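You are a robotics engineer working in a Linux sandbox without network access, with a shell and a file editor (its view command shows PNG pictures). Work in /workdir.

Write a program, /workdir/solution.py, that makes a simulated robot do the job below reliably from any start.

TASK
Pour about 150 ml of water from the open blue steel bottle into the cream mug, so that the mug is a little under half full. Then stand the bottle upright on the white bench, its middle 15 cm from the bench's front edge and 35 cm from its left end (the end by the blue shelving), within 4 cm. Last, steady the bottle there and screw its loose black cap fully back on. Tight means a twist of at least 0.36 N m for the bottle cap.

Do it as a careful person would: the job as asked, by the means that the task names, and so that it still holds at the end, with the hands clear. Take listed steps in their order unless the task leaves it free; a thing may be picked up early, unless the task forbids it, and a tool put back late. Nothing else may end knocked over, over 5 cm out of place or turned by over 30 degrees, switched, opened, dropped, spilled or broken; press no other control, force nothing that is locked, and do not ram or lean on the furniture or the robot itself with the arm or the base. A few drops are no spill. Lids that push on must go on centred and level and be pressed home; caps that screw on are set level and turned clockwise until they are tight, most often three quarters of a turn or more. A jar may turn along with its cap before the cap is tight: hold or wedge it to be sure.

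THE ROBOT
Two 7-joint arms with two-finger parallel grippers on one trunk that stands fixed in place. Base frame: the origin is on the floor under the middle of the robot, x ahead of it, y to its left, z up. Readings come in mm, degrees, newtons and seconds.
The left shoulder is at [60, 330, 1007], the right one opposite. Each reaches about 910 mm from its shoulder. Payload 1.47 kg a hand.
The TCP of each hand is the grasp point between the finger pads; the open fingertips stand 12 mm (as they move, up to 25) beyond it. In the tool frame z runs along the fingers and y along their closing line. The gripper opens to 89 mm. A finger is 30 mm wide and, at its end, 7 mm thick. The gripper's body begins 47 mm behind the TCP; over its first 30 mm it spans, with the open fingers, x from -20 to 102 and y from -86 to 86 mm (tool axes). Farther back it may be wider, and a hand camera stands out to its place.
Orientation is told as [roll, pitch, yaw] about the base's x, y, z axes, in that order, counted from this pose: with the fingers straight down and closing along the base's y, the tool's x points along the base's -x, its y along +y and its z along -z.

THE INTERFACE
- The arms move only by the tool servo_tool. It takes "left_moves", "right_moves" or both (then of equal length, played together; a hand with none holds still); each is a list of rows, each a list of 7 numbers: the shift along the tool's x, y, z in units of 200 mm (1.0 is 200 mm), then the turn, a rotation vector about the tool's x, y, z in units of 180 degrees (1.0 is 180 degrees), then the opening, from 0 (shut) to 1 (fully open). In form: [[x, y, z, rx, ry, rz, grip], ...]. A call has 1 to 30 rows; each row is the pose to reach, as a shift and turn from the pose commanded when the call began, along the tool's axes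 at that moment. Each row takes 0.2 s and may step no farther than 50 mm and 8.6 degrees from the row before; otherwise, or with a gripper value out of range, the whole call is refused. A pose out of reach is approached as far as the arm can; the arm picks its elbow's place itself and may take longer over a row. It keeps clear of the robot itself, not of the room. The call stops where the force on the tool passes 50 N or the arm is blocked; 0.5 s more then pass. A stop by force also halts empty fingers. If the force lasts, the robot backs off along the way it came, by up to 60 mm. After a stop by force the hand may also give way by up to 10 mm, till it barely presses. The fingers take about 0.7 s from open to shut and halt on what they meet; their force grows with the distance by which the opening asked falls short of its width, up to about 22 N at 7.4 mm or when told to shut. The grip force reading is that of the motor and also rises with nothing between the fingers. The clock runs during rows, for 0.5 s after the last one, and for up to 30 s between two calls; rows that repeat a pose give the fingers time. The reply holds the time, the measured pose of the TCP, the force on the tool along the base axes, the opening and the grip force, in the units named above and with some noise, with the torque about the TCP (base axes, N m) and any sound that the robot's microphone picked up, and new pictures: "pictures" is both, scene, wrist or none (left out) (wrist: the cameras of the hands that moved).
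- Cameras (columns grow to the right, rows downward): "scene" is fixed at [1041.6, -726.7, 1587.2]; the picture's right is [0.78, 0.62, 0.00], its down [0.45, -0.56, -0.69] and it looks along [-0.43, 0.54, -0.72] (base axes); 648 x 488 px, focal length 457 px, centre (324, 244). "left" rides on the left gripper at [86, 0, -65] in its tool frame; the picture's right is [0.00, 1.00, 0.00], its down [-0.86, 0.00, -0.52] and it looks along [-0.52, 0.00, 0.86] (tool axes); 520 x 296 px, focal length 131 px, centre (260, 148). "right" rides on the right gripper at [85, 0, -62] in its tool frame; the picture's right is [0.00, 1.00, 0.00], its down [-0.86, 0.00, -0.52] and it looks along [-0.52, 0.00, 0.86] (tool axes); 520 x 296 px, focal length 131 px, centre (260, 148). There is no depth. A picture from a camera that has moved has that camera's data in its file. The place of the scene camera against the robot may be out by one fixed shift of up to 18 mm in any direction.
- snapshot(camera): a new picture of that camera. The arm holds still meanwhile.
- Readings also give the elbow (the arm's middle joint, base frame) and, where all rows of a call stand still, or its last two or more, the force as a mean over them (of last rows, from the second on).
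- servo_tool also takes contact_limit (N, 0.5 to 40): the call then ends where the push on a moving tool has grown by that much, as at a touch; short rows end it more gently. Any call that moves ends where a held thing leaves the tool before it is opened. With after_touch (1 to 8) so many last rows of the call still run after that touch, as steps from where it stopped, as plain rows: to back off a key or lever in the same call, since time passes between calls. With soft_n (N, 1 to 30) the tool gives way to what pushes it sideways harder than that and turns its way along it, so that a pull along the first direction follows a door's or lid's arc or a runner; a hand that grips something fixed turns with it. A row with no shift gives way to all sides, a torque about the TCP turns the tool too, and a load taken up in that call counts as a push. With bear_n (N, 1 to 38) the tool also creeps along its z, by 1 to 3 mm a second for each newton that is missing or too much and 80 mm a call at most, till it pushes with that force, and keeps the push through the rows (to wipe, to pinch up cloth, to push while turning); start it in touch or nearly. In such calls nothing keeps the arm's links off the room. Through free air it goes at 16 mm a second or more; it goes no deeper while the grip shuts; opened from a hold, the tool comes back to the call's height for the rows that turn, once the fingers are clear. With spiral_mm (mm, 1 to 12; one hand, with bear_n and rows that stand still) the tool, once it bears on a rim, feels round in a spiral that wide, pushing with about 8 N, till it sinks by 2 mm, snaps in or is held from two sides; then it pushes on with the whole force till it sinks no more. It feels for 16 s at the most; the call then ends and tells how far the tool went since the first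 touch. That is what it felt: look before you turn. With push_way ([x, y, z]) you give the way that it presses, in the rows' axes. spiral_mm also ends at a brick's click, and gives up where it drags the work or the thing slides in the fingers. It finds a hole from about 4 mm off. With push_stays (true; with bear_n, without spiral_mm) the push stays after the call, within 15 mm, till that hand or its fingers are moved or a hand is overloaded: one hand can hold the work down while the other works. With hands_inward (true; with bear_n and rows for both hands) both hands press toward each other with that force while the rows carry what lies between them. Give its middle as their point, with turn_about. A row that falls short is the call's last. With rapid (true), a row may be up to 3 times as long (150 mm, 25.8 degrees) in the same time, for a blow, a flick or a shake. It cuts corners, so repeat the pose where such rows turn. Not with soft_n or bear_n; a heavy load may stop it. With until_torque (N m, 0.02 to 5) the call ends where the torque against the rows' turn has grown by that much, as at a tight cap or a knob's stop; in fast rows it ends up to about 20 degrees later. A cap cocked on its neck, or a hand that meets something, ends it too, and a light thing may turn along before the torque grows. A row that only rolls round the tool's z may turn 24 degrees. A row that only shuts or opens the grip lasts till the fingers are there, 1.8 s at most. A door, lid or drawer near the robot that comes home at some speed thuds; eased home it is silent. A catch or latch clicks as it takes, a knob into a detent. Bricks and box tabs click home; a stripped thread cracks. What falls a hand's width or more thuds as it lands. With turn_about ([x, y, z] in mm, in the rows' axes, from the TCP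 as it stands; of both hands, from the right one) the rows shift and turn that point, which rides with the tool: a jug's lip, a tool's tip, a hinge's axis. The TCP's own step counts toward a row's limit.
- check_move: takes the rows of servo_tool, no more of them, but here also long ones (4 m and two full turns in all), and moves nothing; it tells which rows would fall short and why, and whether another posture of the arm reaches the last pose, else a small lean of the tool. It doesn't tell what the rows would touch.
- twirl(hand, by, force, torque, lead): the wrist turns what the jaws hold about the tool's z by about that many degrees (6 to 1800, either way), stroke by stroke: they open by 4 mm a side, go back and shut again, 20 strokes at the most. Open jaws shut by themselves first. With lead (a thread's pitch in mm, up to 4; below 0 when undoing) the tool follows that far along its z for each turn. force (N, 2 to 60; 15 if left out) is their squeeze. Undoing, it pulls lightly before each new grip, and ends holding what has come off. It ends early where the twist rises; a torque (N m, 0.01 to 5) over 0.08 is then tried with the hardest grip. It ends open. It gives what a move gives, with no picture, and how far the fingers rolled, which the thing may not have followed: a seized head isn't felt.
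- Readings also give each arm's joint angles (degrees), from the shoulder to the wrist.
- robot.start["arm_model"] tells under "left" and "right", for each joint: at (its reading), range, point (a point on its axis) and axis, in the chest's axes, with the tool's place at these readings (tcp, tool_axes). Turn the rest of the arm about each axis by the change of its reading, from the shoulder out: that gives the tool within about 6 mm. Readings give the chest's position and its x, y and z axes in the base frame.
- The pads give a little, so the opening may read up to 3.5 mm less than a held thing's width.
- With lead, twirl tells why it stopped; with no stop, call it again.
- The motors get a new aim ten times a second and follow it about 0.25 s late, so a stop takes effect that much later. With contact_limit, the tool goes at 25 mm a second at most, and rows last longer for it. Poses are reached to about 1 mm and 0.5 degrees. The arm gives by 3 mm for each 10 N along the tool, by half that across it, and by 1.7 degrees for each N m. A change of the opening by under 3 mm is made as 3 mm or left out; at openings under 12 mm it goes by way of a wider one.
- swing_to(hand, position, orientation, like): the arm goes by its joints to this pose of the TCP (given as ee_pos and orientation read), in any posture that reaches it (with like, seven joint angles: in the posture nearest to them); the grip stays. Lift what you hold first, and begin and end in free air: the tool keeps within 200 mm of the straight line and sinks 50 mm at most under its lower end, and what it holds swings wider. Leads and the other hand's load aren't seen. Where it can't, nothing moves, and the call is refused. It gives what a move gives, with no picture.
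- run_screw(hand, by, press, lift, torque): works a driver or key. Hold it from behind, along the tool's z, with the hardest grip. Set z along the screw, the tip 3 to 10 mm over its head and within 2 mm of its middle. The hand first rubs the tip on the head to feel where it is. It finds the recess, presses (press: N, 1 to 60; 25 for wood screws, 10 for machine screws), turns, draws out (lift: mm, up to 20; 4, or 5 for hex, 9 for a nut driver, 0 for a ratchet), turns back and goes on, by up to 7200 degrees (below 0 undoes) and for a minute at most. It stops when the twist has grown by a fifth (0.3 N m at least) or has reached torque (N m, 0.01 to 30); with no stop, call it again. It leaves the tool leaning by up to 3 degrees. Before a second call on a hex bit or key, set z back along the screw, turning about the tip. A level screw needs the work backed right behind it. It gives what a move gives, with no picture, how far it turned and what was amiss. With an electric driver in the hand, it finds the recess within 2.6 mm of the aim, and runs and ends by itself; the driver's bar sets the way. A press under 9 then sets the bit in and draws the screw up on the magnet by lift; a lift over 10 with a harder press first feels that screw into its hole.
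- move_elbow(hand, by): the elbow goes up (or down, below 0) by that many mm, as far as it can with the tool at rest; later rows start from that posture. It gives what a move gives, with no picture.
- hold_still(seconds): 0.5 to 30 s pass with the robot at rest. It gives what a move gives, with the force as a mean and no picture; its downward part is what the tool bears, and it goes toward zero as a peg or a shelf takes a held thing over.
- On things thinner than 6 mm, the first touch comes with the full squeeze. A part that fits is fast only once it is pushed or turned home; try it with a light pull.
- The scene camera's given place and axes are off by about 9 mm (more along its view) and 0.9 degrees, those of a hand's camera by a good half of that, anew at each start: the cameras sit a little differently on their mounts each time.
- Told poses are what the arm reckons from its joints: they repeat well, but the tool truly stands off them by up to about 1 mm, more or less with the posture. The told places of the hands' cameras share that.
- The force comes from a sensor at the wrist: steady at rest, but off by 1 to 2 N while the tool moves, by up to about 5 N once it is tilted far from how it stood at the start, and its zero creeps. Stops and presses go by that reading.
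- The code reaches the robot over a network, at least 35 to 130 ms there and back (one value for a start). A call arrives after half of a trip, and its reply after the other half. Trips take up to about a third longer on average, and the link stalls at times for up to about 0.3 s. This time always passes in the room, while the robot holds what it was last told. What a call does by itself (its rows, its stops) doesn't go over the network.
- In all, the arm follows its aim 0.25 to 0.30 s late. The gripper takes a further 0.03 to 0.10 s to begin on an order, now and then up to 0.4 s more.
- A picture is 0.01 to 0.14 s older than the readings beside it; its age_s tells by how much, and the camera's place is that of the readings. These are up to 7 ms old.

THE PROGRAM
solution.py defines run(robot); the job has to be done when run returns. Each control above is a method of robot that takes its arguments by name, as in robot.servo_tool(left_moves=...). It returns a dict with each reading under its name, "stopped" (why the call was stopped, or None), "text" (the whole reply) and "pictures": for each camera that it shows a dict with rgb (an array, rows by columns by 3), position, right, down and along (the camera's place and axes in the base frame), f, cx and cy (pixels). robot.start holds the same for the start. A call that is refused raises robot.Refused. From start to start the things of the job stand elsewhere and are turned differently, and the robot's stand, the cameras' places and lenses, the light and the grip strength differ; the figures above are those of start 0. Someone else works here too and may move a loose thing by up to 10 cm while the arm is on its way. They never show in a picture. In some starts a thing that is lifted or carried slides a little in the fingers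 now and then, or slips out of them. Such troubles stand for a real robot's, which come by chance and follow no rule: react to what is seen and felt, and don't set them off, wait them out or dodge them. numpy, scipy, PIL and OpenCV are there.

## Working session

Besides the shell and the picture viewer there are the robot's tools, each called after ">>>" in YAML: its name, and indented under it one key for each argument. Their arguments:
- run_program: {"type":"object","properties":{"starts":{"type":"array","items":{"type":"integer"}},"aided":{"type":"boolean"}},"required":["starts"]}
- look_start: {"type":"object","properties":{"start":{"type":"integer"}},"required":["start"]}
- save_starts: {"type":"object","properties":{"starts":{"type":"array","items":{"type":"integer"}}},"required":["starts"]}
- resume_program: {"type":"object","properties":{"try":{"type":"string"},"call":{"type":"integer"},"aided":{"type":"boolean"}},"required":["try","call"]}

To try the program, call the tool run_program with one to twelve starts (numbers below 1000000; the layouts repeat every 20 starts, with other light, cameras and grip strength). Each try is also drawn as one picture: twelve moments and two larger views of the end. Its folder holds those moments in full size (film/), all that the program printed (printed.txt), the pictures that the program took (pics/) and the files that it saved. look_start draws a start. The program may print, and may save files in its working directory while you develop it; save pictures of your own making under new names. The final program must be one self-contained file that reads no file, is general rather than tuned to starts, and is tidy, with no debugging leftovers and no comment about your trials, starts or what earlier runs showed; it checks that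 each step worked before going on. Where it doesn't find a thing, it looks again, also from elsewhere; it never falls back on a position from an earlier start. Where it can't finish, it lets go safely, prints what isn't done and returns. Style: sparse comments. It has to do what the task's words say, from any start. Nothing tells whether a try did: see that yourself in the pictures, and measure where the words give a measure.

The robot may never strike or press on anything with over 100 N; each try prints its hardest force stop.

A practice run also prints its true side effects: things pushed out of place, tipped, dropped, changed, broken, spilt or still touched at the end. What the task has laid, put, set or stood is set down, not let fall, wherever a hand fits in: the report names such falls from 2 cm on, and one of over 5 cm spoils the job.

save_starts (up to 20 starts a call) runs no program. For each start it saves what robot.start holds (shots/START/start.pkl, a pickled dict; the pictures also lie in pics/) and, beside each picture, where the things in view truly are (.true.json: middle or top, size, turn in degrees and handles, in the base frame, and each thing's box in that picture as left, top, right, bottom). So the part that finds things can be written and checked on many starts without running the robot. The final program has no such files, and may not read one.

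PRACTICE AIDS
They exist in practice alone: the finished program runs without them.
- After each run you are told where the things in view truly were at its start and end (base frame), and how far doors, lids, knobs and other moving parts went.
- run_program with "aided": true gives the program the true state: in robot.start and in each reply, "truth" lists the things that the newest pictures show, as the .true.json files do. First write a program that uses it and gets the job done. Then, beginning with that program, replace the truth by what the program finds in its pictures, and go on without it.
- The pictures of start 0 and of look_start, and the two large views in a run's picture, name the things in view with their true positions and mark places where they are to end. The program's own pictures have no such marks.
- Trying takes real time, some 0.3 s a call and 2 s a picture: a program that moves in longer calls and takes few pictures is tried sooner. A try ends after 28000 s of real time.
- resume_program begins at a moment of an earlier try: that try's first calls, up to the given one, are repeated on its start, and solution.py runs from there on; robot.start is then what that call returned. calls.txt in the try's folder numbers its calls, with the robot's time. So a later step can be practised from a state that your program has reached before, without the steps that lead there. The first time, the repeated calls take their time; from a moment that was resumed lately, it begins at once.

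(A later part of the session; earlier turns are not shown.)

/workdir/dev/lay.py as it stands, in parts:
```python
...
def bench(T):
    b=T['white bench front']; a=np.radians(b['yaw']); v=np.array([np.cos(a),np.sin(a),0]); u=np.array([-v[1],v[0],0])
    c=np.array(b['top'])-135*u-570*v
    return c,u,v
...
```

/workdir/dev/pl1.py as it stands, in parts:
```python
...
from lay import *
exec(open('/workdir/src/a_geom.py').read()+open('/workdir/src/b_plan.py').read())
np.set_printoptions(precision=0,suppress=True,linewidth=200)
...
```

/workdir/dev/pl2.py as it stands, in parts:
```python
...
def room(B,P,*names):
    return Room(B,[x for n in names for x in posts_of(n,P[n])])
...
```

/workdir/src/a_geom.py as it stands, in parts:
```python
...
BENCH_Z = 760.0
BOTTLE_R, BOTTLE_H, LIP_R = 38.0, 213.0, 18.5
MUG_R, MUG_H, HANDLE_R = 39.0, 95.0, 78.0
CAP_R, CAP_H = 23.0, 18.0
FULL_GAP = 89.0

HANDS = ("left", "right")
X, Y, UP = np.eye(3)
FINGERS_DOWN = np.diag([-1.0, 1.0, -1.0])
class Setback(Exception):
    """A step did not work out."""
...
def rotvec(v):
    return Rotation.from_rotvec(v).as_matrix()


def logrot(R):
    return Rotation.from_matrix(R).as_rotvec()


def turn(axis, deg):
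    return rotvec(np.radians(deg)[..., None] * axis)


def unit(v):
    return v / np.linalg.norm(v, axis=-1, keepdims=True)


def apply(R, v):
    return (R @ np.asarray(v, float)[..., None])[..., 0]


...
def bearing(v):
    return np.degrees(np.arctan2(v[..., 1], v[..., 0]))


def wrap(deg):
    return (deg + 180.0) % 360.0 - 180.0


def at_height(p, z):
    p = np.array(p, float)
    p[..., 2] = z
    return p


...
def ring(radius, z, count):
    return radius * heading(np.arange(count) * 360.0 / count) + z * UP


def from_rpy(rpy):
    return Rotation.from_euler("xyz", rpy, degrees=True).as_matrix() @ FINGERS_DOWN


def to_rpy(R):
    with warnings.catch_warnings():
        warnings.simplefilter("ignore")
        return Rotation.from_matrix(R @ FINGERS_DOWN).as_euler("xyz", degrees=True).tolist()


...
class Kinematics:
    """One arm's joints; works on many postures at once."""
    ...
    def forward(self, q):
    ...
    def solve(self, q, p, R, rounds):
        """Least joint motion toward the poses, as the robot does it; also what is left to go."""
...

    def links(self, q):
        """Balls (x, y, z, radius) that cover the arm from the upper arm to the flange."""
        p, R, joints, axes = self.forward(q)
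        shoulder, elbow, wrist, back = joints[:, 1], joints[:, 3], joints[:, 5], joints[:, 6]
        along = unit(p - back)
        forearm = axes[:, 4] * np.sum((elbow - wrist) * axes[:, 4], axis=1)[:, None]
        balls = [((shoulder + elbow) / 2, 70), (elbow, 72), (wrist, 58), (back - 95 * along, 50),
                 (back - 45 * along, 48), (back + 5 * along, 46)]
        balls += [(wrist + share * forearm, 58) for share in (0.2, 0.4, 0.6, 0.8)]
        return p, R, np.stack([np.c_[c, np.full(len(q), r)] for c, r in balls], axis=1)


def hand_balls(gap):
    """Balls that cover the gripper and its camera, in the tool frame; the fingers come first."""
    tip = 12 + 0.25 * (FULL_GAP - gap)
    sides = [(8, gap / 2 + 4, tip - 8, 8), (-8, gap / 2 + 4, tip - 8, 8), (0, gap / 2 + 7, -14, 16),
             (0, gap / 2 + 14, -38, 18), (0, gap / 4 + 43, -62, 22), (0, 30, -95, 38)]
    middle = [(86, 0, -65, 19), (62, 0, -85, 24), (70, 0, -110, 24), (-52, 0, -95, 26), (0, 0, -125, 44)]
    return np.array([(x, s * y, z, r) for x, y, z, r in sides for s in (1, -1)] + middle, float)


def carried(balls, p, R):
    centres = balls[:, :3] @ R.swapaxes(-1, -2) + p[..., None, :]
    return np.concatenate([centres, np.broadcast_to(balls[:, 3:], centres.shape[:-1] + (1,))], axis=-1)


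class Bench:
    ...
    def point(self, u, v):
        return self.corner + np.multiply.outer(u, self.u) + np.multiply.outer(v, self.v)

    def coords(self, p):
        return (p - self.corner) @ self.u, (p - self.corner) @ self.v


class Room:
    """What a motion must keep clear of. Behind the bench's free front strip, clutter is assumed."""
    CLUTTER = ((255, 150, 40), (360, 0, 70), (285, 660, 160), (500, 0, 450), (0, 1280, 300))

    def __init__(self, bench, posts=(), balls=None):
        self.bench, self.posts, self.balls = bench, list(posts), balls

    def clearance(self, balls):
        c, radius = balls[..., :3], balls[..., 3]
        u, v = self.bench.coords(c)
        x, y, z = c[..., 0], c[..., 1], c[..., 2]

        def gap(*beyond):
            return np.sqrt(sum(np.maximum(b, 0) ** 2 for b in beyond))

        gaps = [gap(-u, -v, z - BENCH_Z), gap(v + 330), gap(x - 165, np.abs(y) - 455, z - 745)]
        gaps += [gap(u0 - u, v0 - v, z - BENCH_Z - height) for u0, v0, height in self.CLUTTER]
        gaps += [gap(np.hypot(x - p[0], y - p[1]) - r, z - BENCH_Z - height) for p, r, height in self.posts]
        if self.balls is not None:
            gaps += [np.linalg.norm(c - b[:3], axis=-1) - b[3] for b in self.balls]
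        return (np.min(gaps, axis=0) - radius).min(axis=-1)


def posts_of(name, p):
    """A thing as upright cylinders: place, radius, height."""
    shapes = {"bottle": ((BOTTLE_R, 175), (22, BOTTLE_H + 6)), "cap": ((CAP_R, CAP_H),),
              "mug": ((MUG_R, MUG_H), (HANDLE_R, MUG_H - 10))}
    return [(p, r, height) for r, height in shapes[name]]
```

View /tmp/v.png

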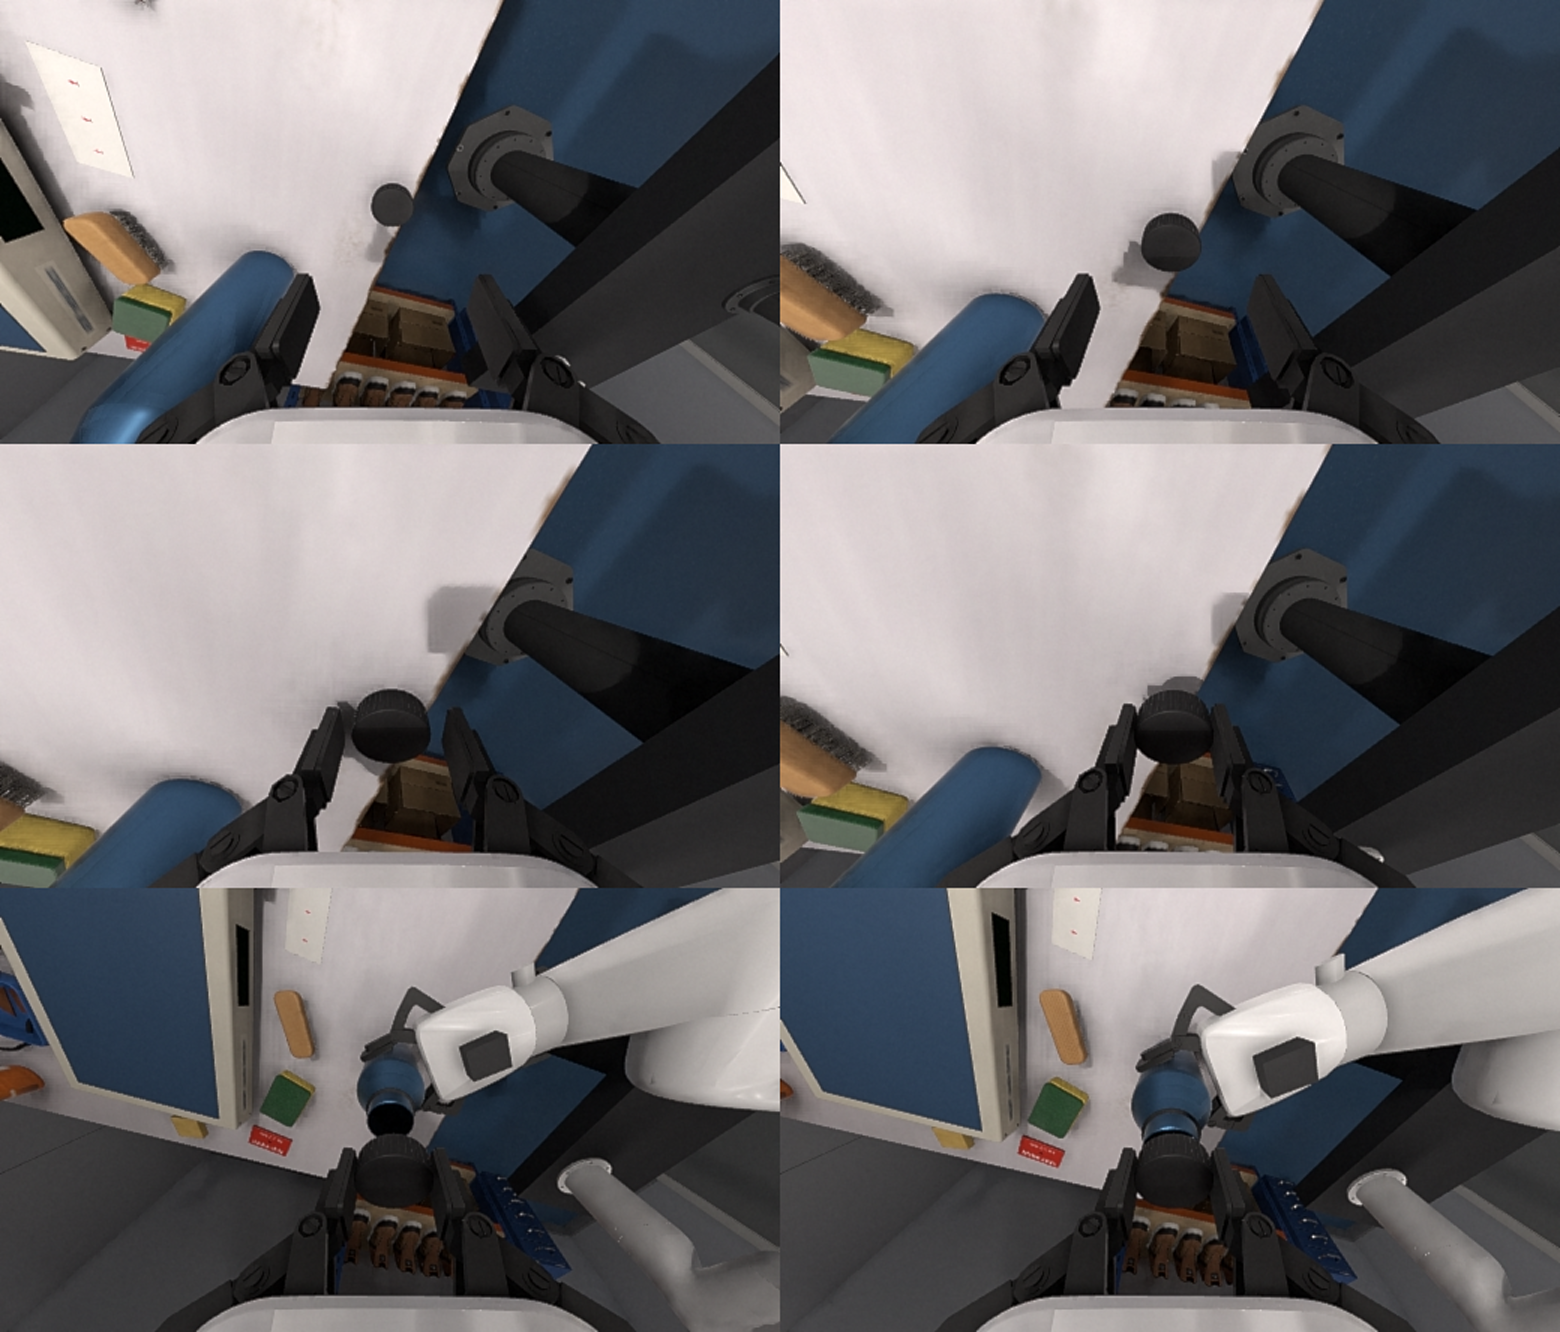

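```bash
cd /workdir/src; python3 - <<'E'
s=open('a_geom.py').read()
i=s.index("    def links(self, q):"); j=s.index("def hand_balls")
s=s[:i]+'''    def links(self, q):
        """The tool's pose, and balls (x, y, z, radius) that cover the arm: upper arm, elbow, wrist and the rest."""
        p, R, joints, axes = self.forward(q)
        shoulder, elbow, wrist, back = joints[:, 1], joints[:, 3], joints[:, 5], joints[:, 6]
        along = unit(p - back)
        forearm = axes[:, 4] * np.sum((elbow - wrist) * axes[:, 4], axis=1)[:, None]
        balls = [((shoulder + elbow) / 2, 70), (elbow, 72), (wrist, 60), (back - 95 * along, 56),
                 (back - 45 * along, 50), (back + 5 * along, 44)]
        balls += [(wrist + share * forearm, 58) for share in (0.2, 0.4, 0.6, 0.8)]
        return p, R, np.stack([np.c_[c, np.full(len(q), r)] for c, r in balls], axis=1)


'''+s[j:]
i=s.index("class Room:"); j=s.index("def posts_of")
s=s[:i]+'''class Room:
    """What a motion must keep clear of. Behind the bench's free front strip, clutter is assumed."""
    CLUTTER = ((255, 150, 40), (360, 0, 70), (285, 660, 160), (500, 0, 450), (0, 1280, 300))
    ROBOT = (((60, 330), 65, 300), ((60, -330), 65, 300), ((-40, 0), 45, 900))

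    def __init__(self, bench, posts, balls):
        self.bench, self.posts, self.balls = bench, [*posts, *self.ROBOT], balls

    def clearance(self, balls):
        c, radius = balls[..., :3], balls[..., 3]
        x, y, z = c[..., 0], c[..., 1], c[..., 2] - BENCH_Z

        def gap(*beyond):
            return np.sqrt(sum(np.maximum(b, 0) ** 2 for b in beyond))

        gaps = [gap(x - 165, np.abs(y) - 455, z + 15), gap(x + 100)]
        gaps += [gap(np.hypot(x - p[0], y - p[1]) - r, z - height) for p, r, height in self.posts]
        if self.bench is None:
            gaps.append(gap(z - BOTTLE_H))
        else:
            u, v = self.bench.coords(c)
            gaps += [gap(-u, -v, z), gap(v + 330)]
            gaps += [gap(u0 - u, v0 - v, z - height) for u0, v0, height in self.CLUTTER]
        others = c @ (-2 * self.balls[:, :3].T) + np.sum(self.balls[:, :3] ** 2, axis=1)
        others = np.sqrt((others + np.sum(c * c, axis=-1, keepdims=True)).clip(0)) - self.balls[:, 3]
        return (np.minimum(np.min(gaps, axis=0), others.min(axis=-1)) - radius).min(axis=-1)


'''+s[j:]
open('a_geom.py','w').write(s)
E
cat > b_plan.py <<'E'

# ---------------------------------------------------------------- planning

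def shortfall(value, good, least):
    """A cost that is 0 from good on, grows to 1 at least and is endless below that."""
    return np.where(value < least, np.inf, np.clip((good - value) / (good - least), 0, 1) ** 2)


class Routes:
    """Many possible motions of one arm, played through together, each with its cost, choices and named poses."""

    def __init__(self, kin, q, cost=None, notes=None):
        self.kin, self.q = kin, np.atleast_2d(q)
        self.cost = np.zeros(len(self.q)) if cost is None else cost
        self.notes = notes or {}

    def __getitem__(self, key):
        return self.notes[key]

    def pose(self, name):
        return self[name + " place"], self[name + " axes"]

    def pick(self, index):
        return Routes(self.kin, self.q[index], self.cost[index], {k: v[index] for k, v in self.notes.items()})

    def best(self, count=None):
        order = np.argsort(self.cost)[:count]
        order = order[np.isfinite(self.cost[order])]
        if not len(order):
            raise Setback("there is no safe way for the arm")
        return self.pick(order)

    def choice(self):
        """The cheapest route alone."""
        routes = self.best(1)
        routes.cost, routes.notes = routes.cost[0], {k: v[0] for k, v in routes.notes.items()}
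        return routes

    def branch(self, **options):
        combos = np.array(list(itertools.product(*options.values())), float)
        routes = self.pick(np.repeat(np.arange(len(self.q)), len(combos)))
        routes.notes.update(zip(options, np.tile(combos, (len(self.q), 1)).T))
        return routes

    def mark(self, name, p, R):
        count = len(self.q)
        self.notes[name + " place"] = np.broadcast_to(p, (count, 3))
        self.notes[name + " axes"] = np.broadcast_to(R, (count, 3, 3))

    def strain(self, q, room, load):
        p, R, links = self.kin.links(q)
        margin = np.minimum(q - self.kin.low, self.kin.high - q).min(axis=1)
        span = np.linalg.norm(links[:, 2, :3] - self.kin.point[1], axis=1)
        folded = np.linalg.norm(p - 60 * R[..., 2] - links[:, 0, :3], axis=1)
        return (shortfall(margin, 25, 4) + shortfall(650 - span, 25, 2) + shortfall(folded, 240, 180)
                + shortfall(room.clearance(links[:, 1:]), 40, 8)
                + shortfall(room.clearance(carried(load, p, R)), 18, 1))

    def move(self, name, p, R, room, load, steps):
        """A straight move of the tool."""
        self.mark(name, p, R)
        p0, R0, _, _ = self.kin.forward(self.q)
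        spin = logrot(R @ R0.swapaxes(1, 2))
        shares = np.arange(1, steps + 1) / steps
        return self.follow([(p0 + s * (p - p0), rotvec(s * spin) @ R0) for s in shares], room, load)

    def follow(self, poses, room, load):
        worst = np.zeros(len(self.q))
        for p, R in poses:
            q, missed = self.kin.solve(self.q, p, R, 3)
            jump = np.abs(q - self.q).max(axis=1)
            cost = self.strain(q, room, load) + shortfall(50 - jump, 25, 0) + np.where(missed > 2, np.inf, 0)
            self.q, worst = q, np.maximum(worst, cost)
            self.cost = self.cost + jump / 1000
        self.cost = self.cost + worst
        return self.best()

    def enter(self, p, R, room, load):
        """A swing by the joints to the pose, into each kind of posture that reaches it."""
        self.mark("entry", p, R)
        routes = self.branch(upper=(-50, 0, 50), fore=(-150, -90, -30, 0, 30, 90, 150))
        p, R = routes.pose("entry")
        kin, start = self.kin, routes.q
        aim = bearing(p - 200 * R[..., 2] - kin.point[0]) * np.sign(kin.axis[0, 2])
        seed = np.zeros_like(start) + (0, 15, 0, 75, 0, 55, 0)
        seed[:, 0], seed[:, 2], seed[:, 4] = aim - 0.7 * routes["upper"], routes["upper"], routes["fore"]
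        seed = np.where(((routes["upper"] == 0) & (routes["fore"] == 0))[:, None], start, seed)
        _, tR, _, axes = kin.forward(seed)
        roll = np.sum(np.cross(tR[..., 1], R[..., 1]) * axes[:, 6], axis=1)
        seed[:, 6] += np.degrees(np.arctan2(roll, np.sum(tR[..., 1] * R[..., 1], axis=1)))
        q, missed = kin.solve(seed, p, R, 16)
        routes.q = routes.notes["posture"] = wrap(q)
        routes.cost = routes.cost + np.where(missed > 1, np.inf, routes.strain(routes.q, room, load))
        routes.notes["start"] = start
        routes = routes.best()
        start, sweep = routes["start"], routes.q - routes["start"]
        worst = 0
        for share in np.arange(1, 10) / 10:
            tp, tR, links = kin.links(start + share * sweep)
            free = room.clearance(np.concatenate([links[:, 1:], carried(load, tp, tR)], axis=1))
            worst = np.maximum(worst, shortfall(free, 70, 25))
        routes.cost = routes.cost + worst + np.abs(sweep).max(axis=1) / 600
        return routes.best()


class Hold:
    """How the bottle sits in a hand that grips it from the side, camera up: foot and axis in the tool frame."""

    def __init__(self, foot, axis=X):
        self.foot, self.axis = np.array(foot, float), axis
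        side = unit(np.cross(Y, axis))
        self.frame = np.column_stack([side, np.cross(axis, side), axis])
        body = [(0, 0, z, r) for z, r in ((40, 38), (70, 38), (100, 38), (140, 38), (170, 30), (200, 23))]
        body = np.vstack([np.c_[ring(BOTTLE_R - 8, 8, 10), np.full(10, 9.0)], body])
        self.balls = np.vstack([hand_balls(2 * BOTTLE_R), carried(body, self.foot, self.frame)])

    def upright(self, place, yaw):
        """The tool's pose that has the bottle upright with its foot at place."""
        level = self.frame.T
        R = turn(UP, yaw - bearing(level[:, 2])) @ level
        return place - apply(R, self.foot), R

    def pouring(self, side):
        """Tilts and tool poses of a roll about the fingers' axis, for yaw 0 and a mug at the origin.

        The lip comes to just short of the mug's middle, as low as hand and bottle allow.
        """
        rolls = np.arange(0.0, 125.0)
        R = self.upright(np.zeros(3), 0.0)[1] @ turn(UP, side * rolls)
        axis = R @ self.axis
        tilts = np.degrees(np.arccos(np.clip(axis[:, 2], -1, 1)))
        toward = unit(at_height(np.vstack([axis[1:2], axis[1:]]), 0))
        downhill = toward * axis[:, 2:] - UP * np.sin(np.radians(tilts))[:, None]
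        lip = R @ self.foot + BOTTLE_H * axis + LIP_R * downhill
        p = -np.interp(tilts, (0, 50), (120, 12))[:, None] * toward - lip + (MUG_H + 25) * UP
        balls = carried(self.balls, p, R)
        rise = (CARRY_LOW + balls[..., 3] - balls[..., 2]).max(axis=1).clip(0)
        for _, radius, height in posts_of("mug", None):
            beside = np.maximum(np.hypot(balls[..., 0], balls[..., 1]) - radius, 0)
            reach = (balls[..., 3] + 15) ** 2 - beside ** 2
            need = np.where(reach > 0, height + np.sqrt(reach.clip(0)) - balls[..., 2], 0)
            rise = np.maximum(rise, need.max(axis=1))
        z = (p[:, 2] + rise - 2.0 * np.abs(rolls[:, None] - rolls)).max(axis=1)
        return tilts, at_height(p, z), R

E
python3 - <<'E'
s=open('/workdir/src/a_geom.py').read()
s=s.replace("FULL_GAP = 89.0\n","""FULL_GAP = 89.0
HOVER_Z = 1100.0
CARRY_LOW, CARRY_HIGH = 35.0, 130.0
""")
open('/workdir/src/a_geom.py','w').write(s)
E
cat > c_arm.py <<'E'

# ---------------------------------------------------------------- the arms

class Link:
    """The robot, and its newest readings."""

    def __init__(self, robot):
        self.robot, self.last = robot, robot.start

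    def call(self, name, **arguments):
        try:
            reply = getattr(self.robot, name)(**arguments)
        except self.robot.Refused as refusal:
            raise Setback(f"{name} was refused: {refusal}") from None
        self.last = {**self.last, **reply}
        return reply


class Arm:
    def __init__(self, link, hand):
        self.link, self.hand, self.opening = link, hand, 1.0
        start = link.robot.start
        self.kin = Kinematics(start["arm_model"][hand], np.array(start["chest position"], float))
        self.shoulder = self.kin.point[0]

    def reading(self, name):
        return np.array(self.link.last[f"{self.hand}_{name}"], float)

    @property
    def p(self):
        return self.reading("ee_pos")

    @property
    def R(self):
        return from_rpy(self.reading("orientation"))

    @property
    def gap(self):
        return float(self.reading("finger_gap"))

    def routes(self):
        return Routes(self.kin, self.reading("joint angles"))

    def balls(self):
        p, R, links = self.kin.links(self.reading("joint angles")[None])
        return np.vstack([links[0], carried(hand_balls(self.gap), p[0], R[0])])

    def servo(self, poses, **options):
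        p0, R0 = self.p, self.R
        rows = [[*(R0.T @ (p - p0) / 200).tolist(), *(logrot(R0.T @ R) / np.pi).tolist(), self.opening]
                for p, R in poses]
        return self.link.call("servo_tool", **{self.hand + "_moves": rows}, **options)

    def follow(self, poses):
        for first in range(0, len(poses), 30):
            stopped = self.servo(poses[first:first + 30])["stopped"]
            if stopped:
                raise Setback(f"the {self.hand} arm was stopped: {stopped}")
        p, R = poses[-1]
        if np.linalg.norm(self.p - p) > 8 or np.linalg.norm(logrot(R.T @ self.R)) > 0.07:
            raise Setback(f"the {self.hand} arm fell short")

    def line(self, p, R, mm, deg):
        """Rows along a straight way that start and end gently."""
        p0, R0 = self.p, self.R
        spin = logrot(R0.T @ R)
        count = math.ceil(1.3 * max(np.linalg.norm(p - p0) / mm, np.degrees(np.linalg.norm(spin)) / deg, 0.1))
        t = np.arange(1, count + 1) / count
        return [(p0 + s * (p - p0), R0 @ rotvec(s * spin)) for s in t - 0.3 * np.sin(2 * np.pi * t) / (2 * np.pi)]

    def move(self, p, R=None, mm=30.0, deg=6.0):
        self.follow(self.line(p, self.R if R is None else R, mm, deg))

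    def touch(self, p, limit):
        """Go toward p till something is met; tells whether it was."""
        p0, R = self.p, self.R
        count = int(np.clip(np.linalg.norm(p - p0) / 2, 1, 30))
        poses = [(p0 + (p - p0) * (i + 1) / count, R) for i in range(count)]
        return bool(self.servo(poses, contact_limit=limit)["stopped"])

    def grip(self, opening):
        self.opening = opening
        self.servo([(self.p, self.R)] * 2)

    def swing(self, posture):
        """To a posture along the straight way in the joints, in short swings."""
        start = self.reading("joint angles")
        count = math.ceil((np.abs(posture - start).max() - 1) / 50)
        for i in range(count):
            q = start + (posture - start) * (i + 1) / count
            p, R, _, _ = self.kin.forward(q[None])
            reply = self.link.call("swing_to", hand=self.hand, position=p[0].tolist(),
                                   orientation=to_rpy(R[0]), like=q.tolist())
            if reply["stopped"]:
                raise Setback(f"the {self.hand} arm was stopped: {reply['stopped']}")

    def weigh(self, seconds=0.5):
        """The downward load on the tool in N, with the sensor's offset."""
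        return -self.link.call("hold_still", seconds=seconds)[self.hand + "_mean force"][2]

E
cd ../dev; grep -m3 -n "mean force\|mean" ../runs/004_start0/calls.txt | head; head -30 ../runs/004_start0/printed.txt | cut -c1-200; head -5 ../runs/004_start0/calls.txt | cut -c1-300
```

```text
up ([-2.73, -2.65, -2.99], [-0.19, 0.16, -0.08], 49.5)
look t 55.8 p [560.0, -0.0, 1130.1] rpy [-0.2, -15.0, -49.9] F [-0.4, 0.5, 0.1] M [-0.06, -0.06, 0.0] gap 88.8 0.0 q [84.7, 35.1, -82.3, 74.8, 45.0, 86.7, 140.2] 
pre t 59.3 p [494.0, -139.7, 892.9] rpy [110.1, -89.8, -60.1] F [-2.9, -2.7, -2.9] M [-0.21, 0.18, -0.07] gap 74.4 22.1 q [59.0, 19.9, -54.0, 156.5, 138.6, 92.4, 19.7] 
w0 ([-2.96, -2.81, -2.92], [-0.21, 0.17, -0.09], 61.9)
45 t 65.7 p [503.3, -145.0, 887.3] rpy [90.0, -45.3, -40.2] F [-3.9, -0.7, 1.5] M [-0.38, -0.05, -0.01] gap 74.4 22.2 q [51.5, 20.7, -48.0, 154.6, 137.5, 92.4, 63.5] 
45 ([-4.1, -0.7, 1.59], [-0.4, -0.04, -0.01], 68.4)
48 [-3.08, -3.08, -3.05] ([-2.72, -3.0, -3.05], [-0.32, 0.01, -0.03], 72.6) [ 90.  -41.9 -39.8] None
51 [-2.89, -2.87, -2.86] ([-2.8, -2.77, -2.86], [-0.34, 0.03, -0.06], 76.6) [ 89.8 -39.  -40.2] None
54 [-2.81, -2.84, -2.85] ([-2.58, -3.02, -2.85], [-0.36, 0.03, -0.02], 80.7) [ 90.1 -35.9 -39.6] None
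57 [-2.78, -2.77, -2.78] ([-2.77, -2.98, -2.78], [-0.37, 0.03, -0.02], 84.7) [ 90.1 -33.  -40.4] None
60 [-2.84, -2.86, -2.87] ([-2.8, -3.09, -2.87], [-0.34, 0.0, -0.03], 88.7) [ 89.8 -30.  -39.7] None
63 [-2.94, -2.95, -2.93] ([-2.82, -2.94, -2.93], [-0.36, 0.02, -0.05], 92.9) [ 90.2 -27.  -40.2] None
66 [-2.84, -2.85, -2.86] ([-2.7, -2.86, -2.86], [-0.36, 0.01, -0.04], 96.9) [ 89.7 -24.2 -40. ] None
67.5 [-3.01, -3.0, -3.0] ([-2.71, -2.81, -3.0], [-0.34, 0.01, -0.05], 100.9) [ 90.2 -22.3 -40. ] None
69.0 [-2.92, -2.9, -2.88] ([-2.75, -2.93, -2.88], [-0.35, 0.01, -0.03], 105.0) [ 90.  -21.1 -39.9] None
70.5 [-2.96, -2.93, -2.92] ([-2.88, -2.83, -2.92], [-0.34, 0.01, -0.06], 109.0) [ 89.9 -19.3 -39.9] None
72.0 [-2.88, -2.87, -2.88] ([-2.79, -2.91, -2.88], [-0.35, 0.02, -0.05], 113.0) [ 90.2 -18.2 -40. ] None
73.5 [-2.81, -2.82, -2.84] ([-2.75, -2.84, -2.84], [-0.36, 0.04, -0.04], 117.0) [ 90.1 -16.5 -40.4] None
75.0 [-2.67, -2.69, -2.68] ([-2.67, -3.04, -2.68], [-0.37, 0.05, -0.02], 121.0) [ 90.  -15.  -39.9] None
76.5 [-2.97, -3.03, -3.04] ([-2.63, -3.0, -3.04], [-0.31, 0.01, -0.01], 125.0) [ 89.6 -13.4 -39.8] None
78.0 [-2.79, -2.79, -2.78] ([-2.68, -2.82, -2.78], [-0.35, 0.05, -0.05], 129.1) [ 90.1 -11.8 -39.9] None
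79.5 [-2.71, -2.71, -2.72] ([-2.96, -2.91, -2.72], [-0.34, 0.06, -0.06], 133.2) [ 90.2 -10.6 -40.2] None
81.0 [-2.91, -2.88, -2.9] ([-3.07, -2.93, -2.9], [-0.33, 0.04, -0.07], 137.2) [ 90.   -9.1 -40.1] None
82.5 [-2.9, -2.8, -2.79] ([-2.75, -2.86, -2.79], [-0.34, 0.06, -0.05], 141.2) [ 90.   -7.5 -39.9] None
84.0 [-2.91, -2.85, -2.8] ([-2.86, -2.82, -2.8], [-0.29, 0.05, -0.06], 145.2) [ 89.8  -5.9 -39.9] None
85.5 [-2.57, -2.49, -2.43] ([-2.91, -2.73, -2.43], [-0.29, 0.07, -0.1], 149.2) [ 90.1  -4.6 -39.9] None
87.0 [-2.14, -2.02, -1.95] ([-2.77, -2.97, -1.95], [-0.3, 0.09, -0.03], 153.3) [ 90.   -3.1 -40.4] None
88.5 [-1.97, -1.86, -1.79] ([-2.97, -2.96, -1.79], [-0.27, 0.08, -0.07], 157.3) [ 89.8  -1.5 -39.5] None
90.0 [-1.61, -1.5, -1.44] ([-2.71, -2.92, -1.44], [-0.26, 0.1, -0.02], 161.3) [ 90.2   0.  -40.4] None
91.5 [-1.18, -1.07, -1.0] ([-2.68, -2.88, -1.0], [-0.27, 0.13, -0.04], 165.3) [ 90.    1.7 -39.9] None
1 1.6 s hold_still
2 3.1 s hold_still
3 4.7 s hold_still
4 9.0 s swing_to
5 10.6 s hold_still
```

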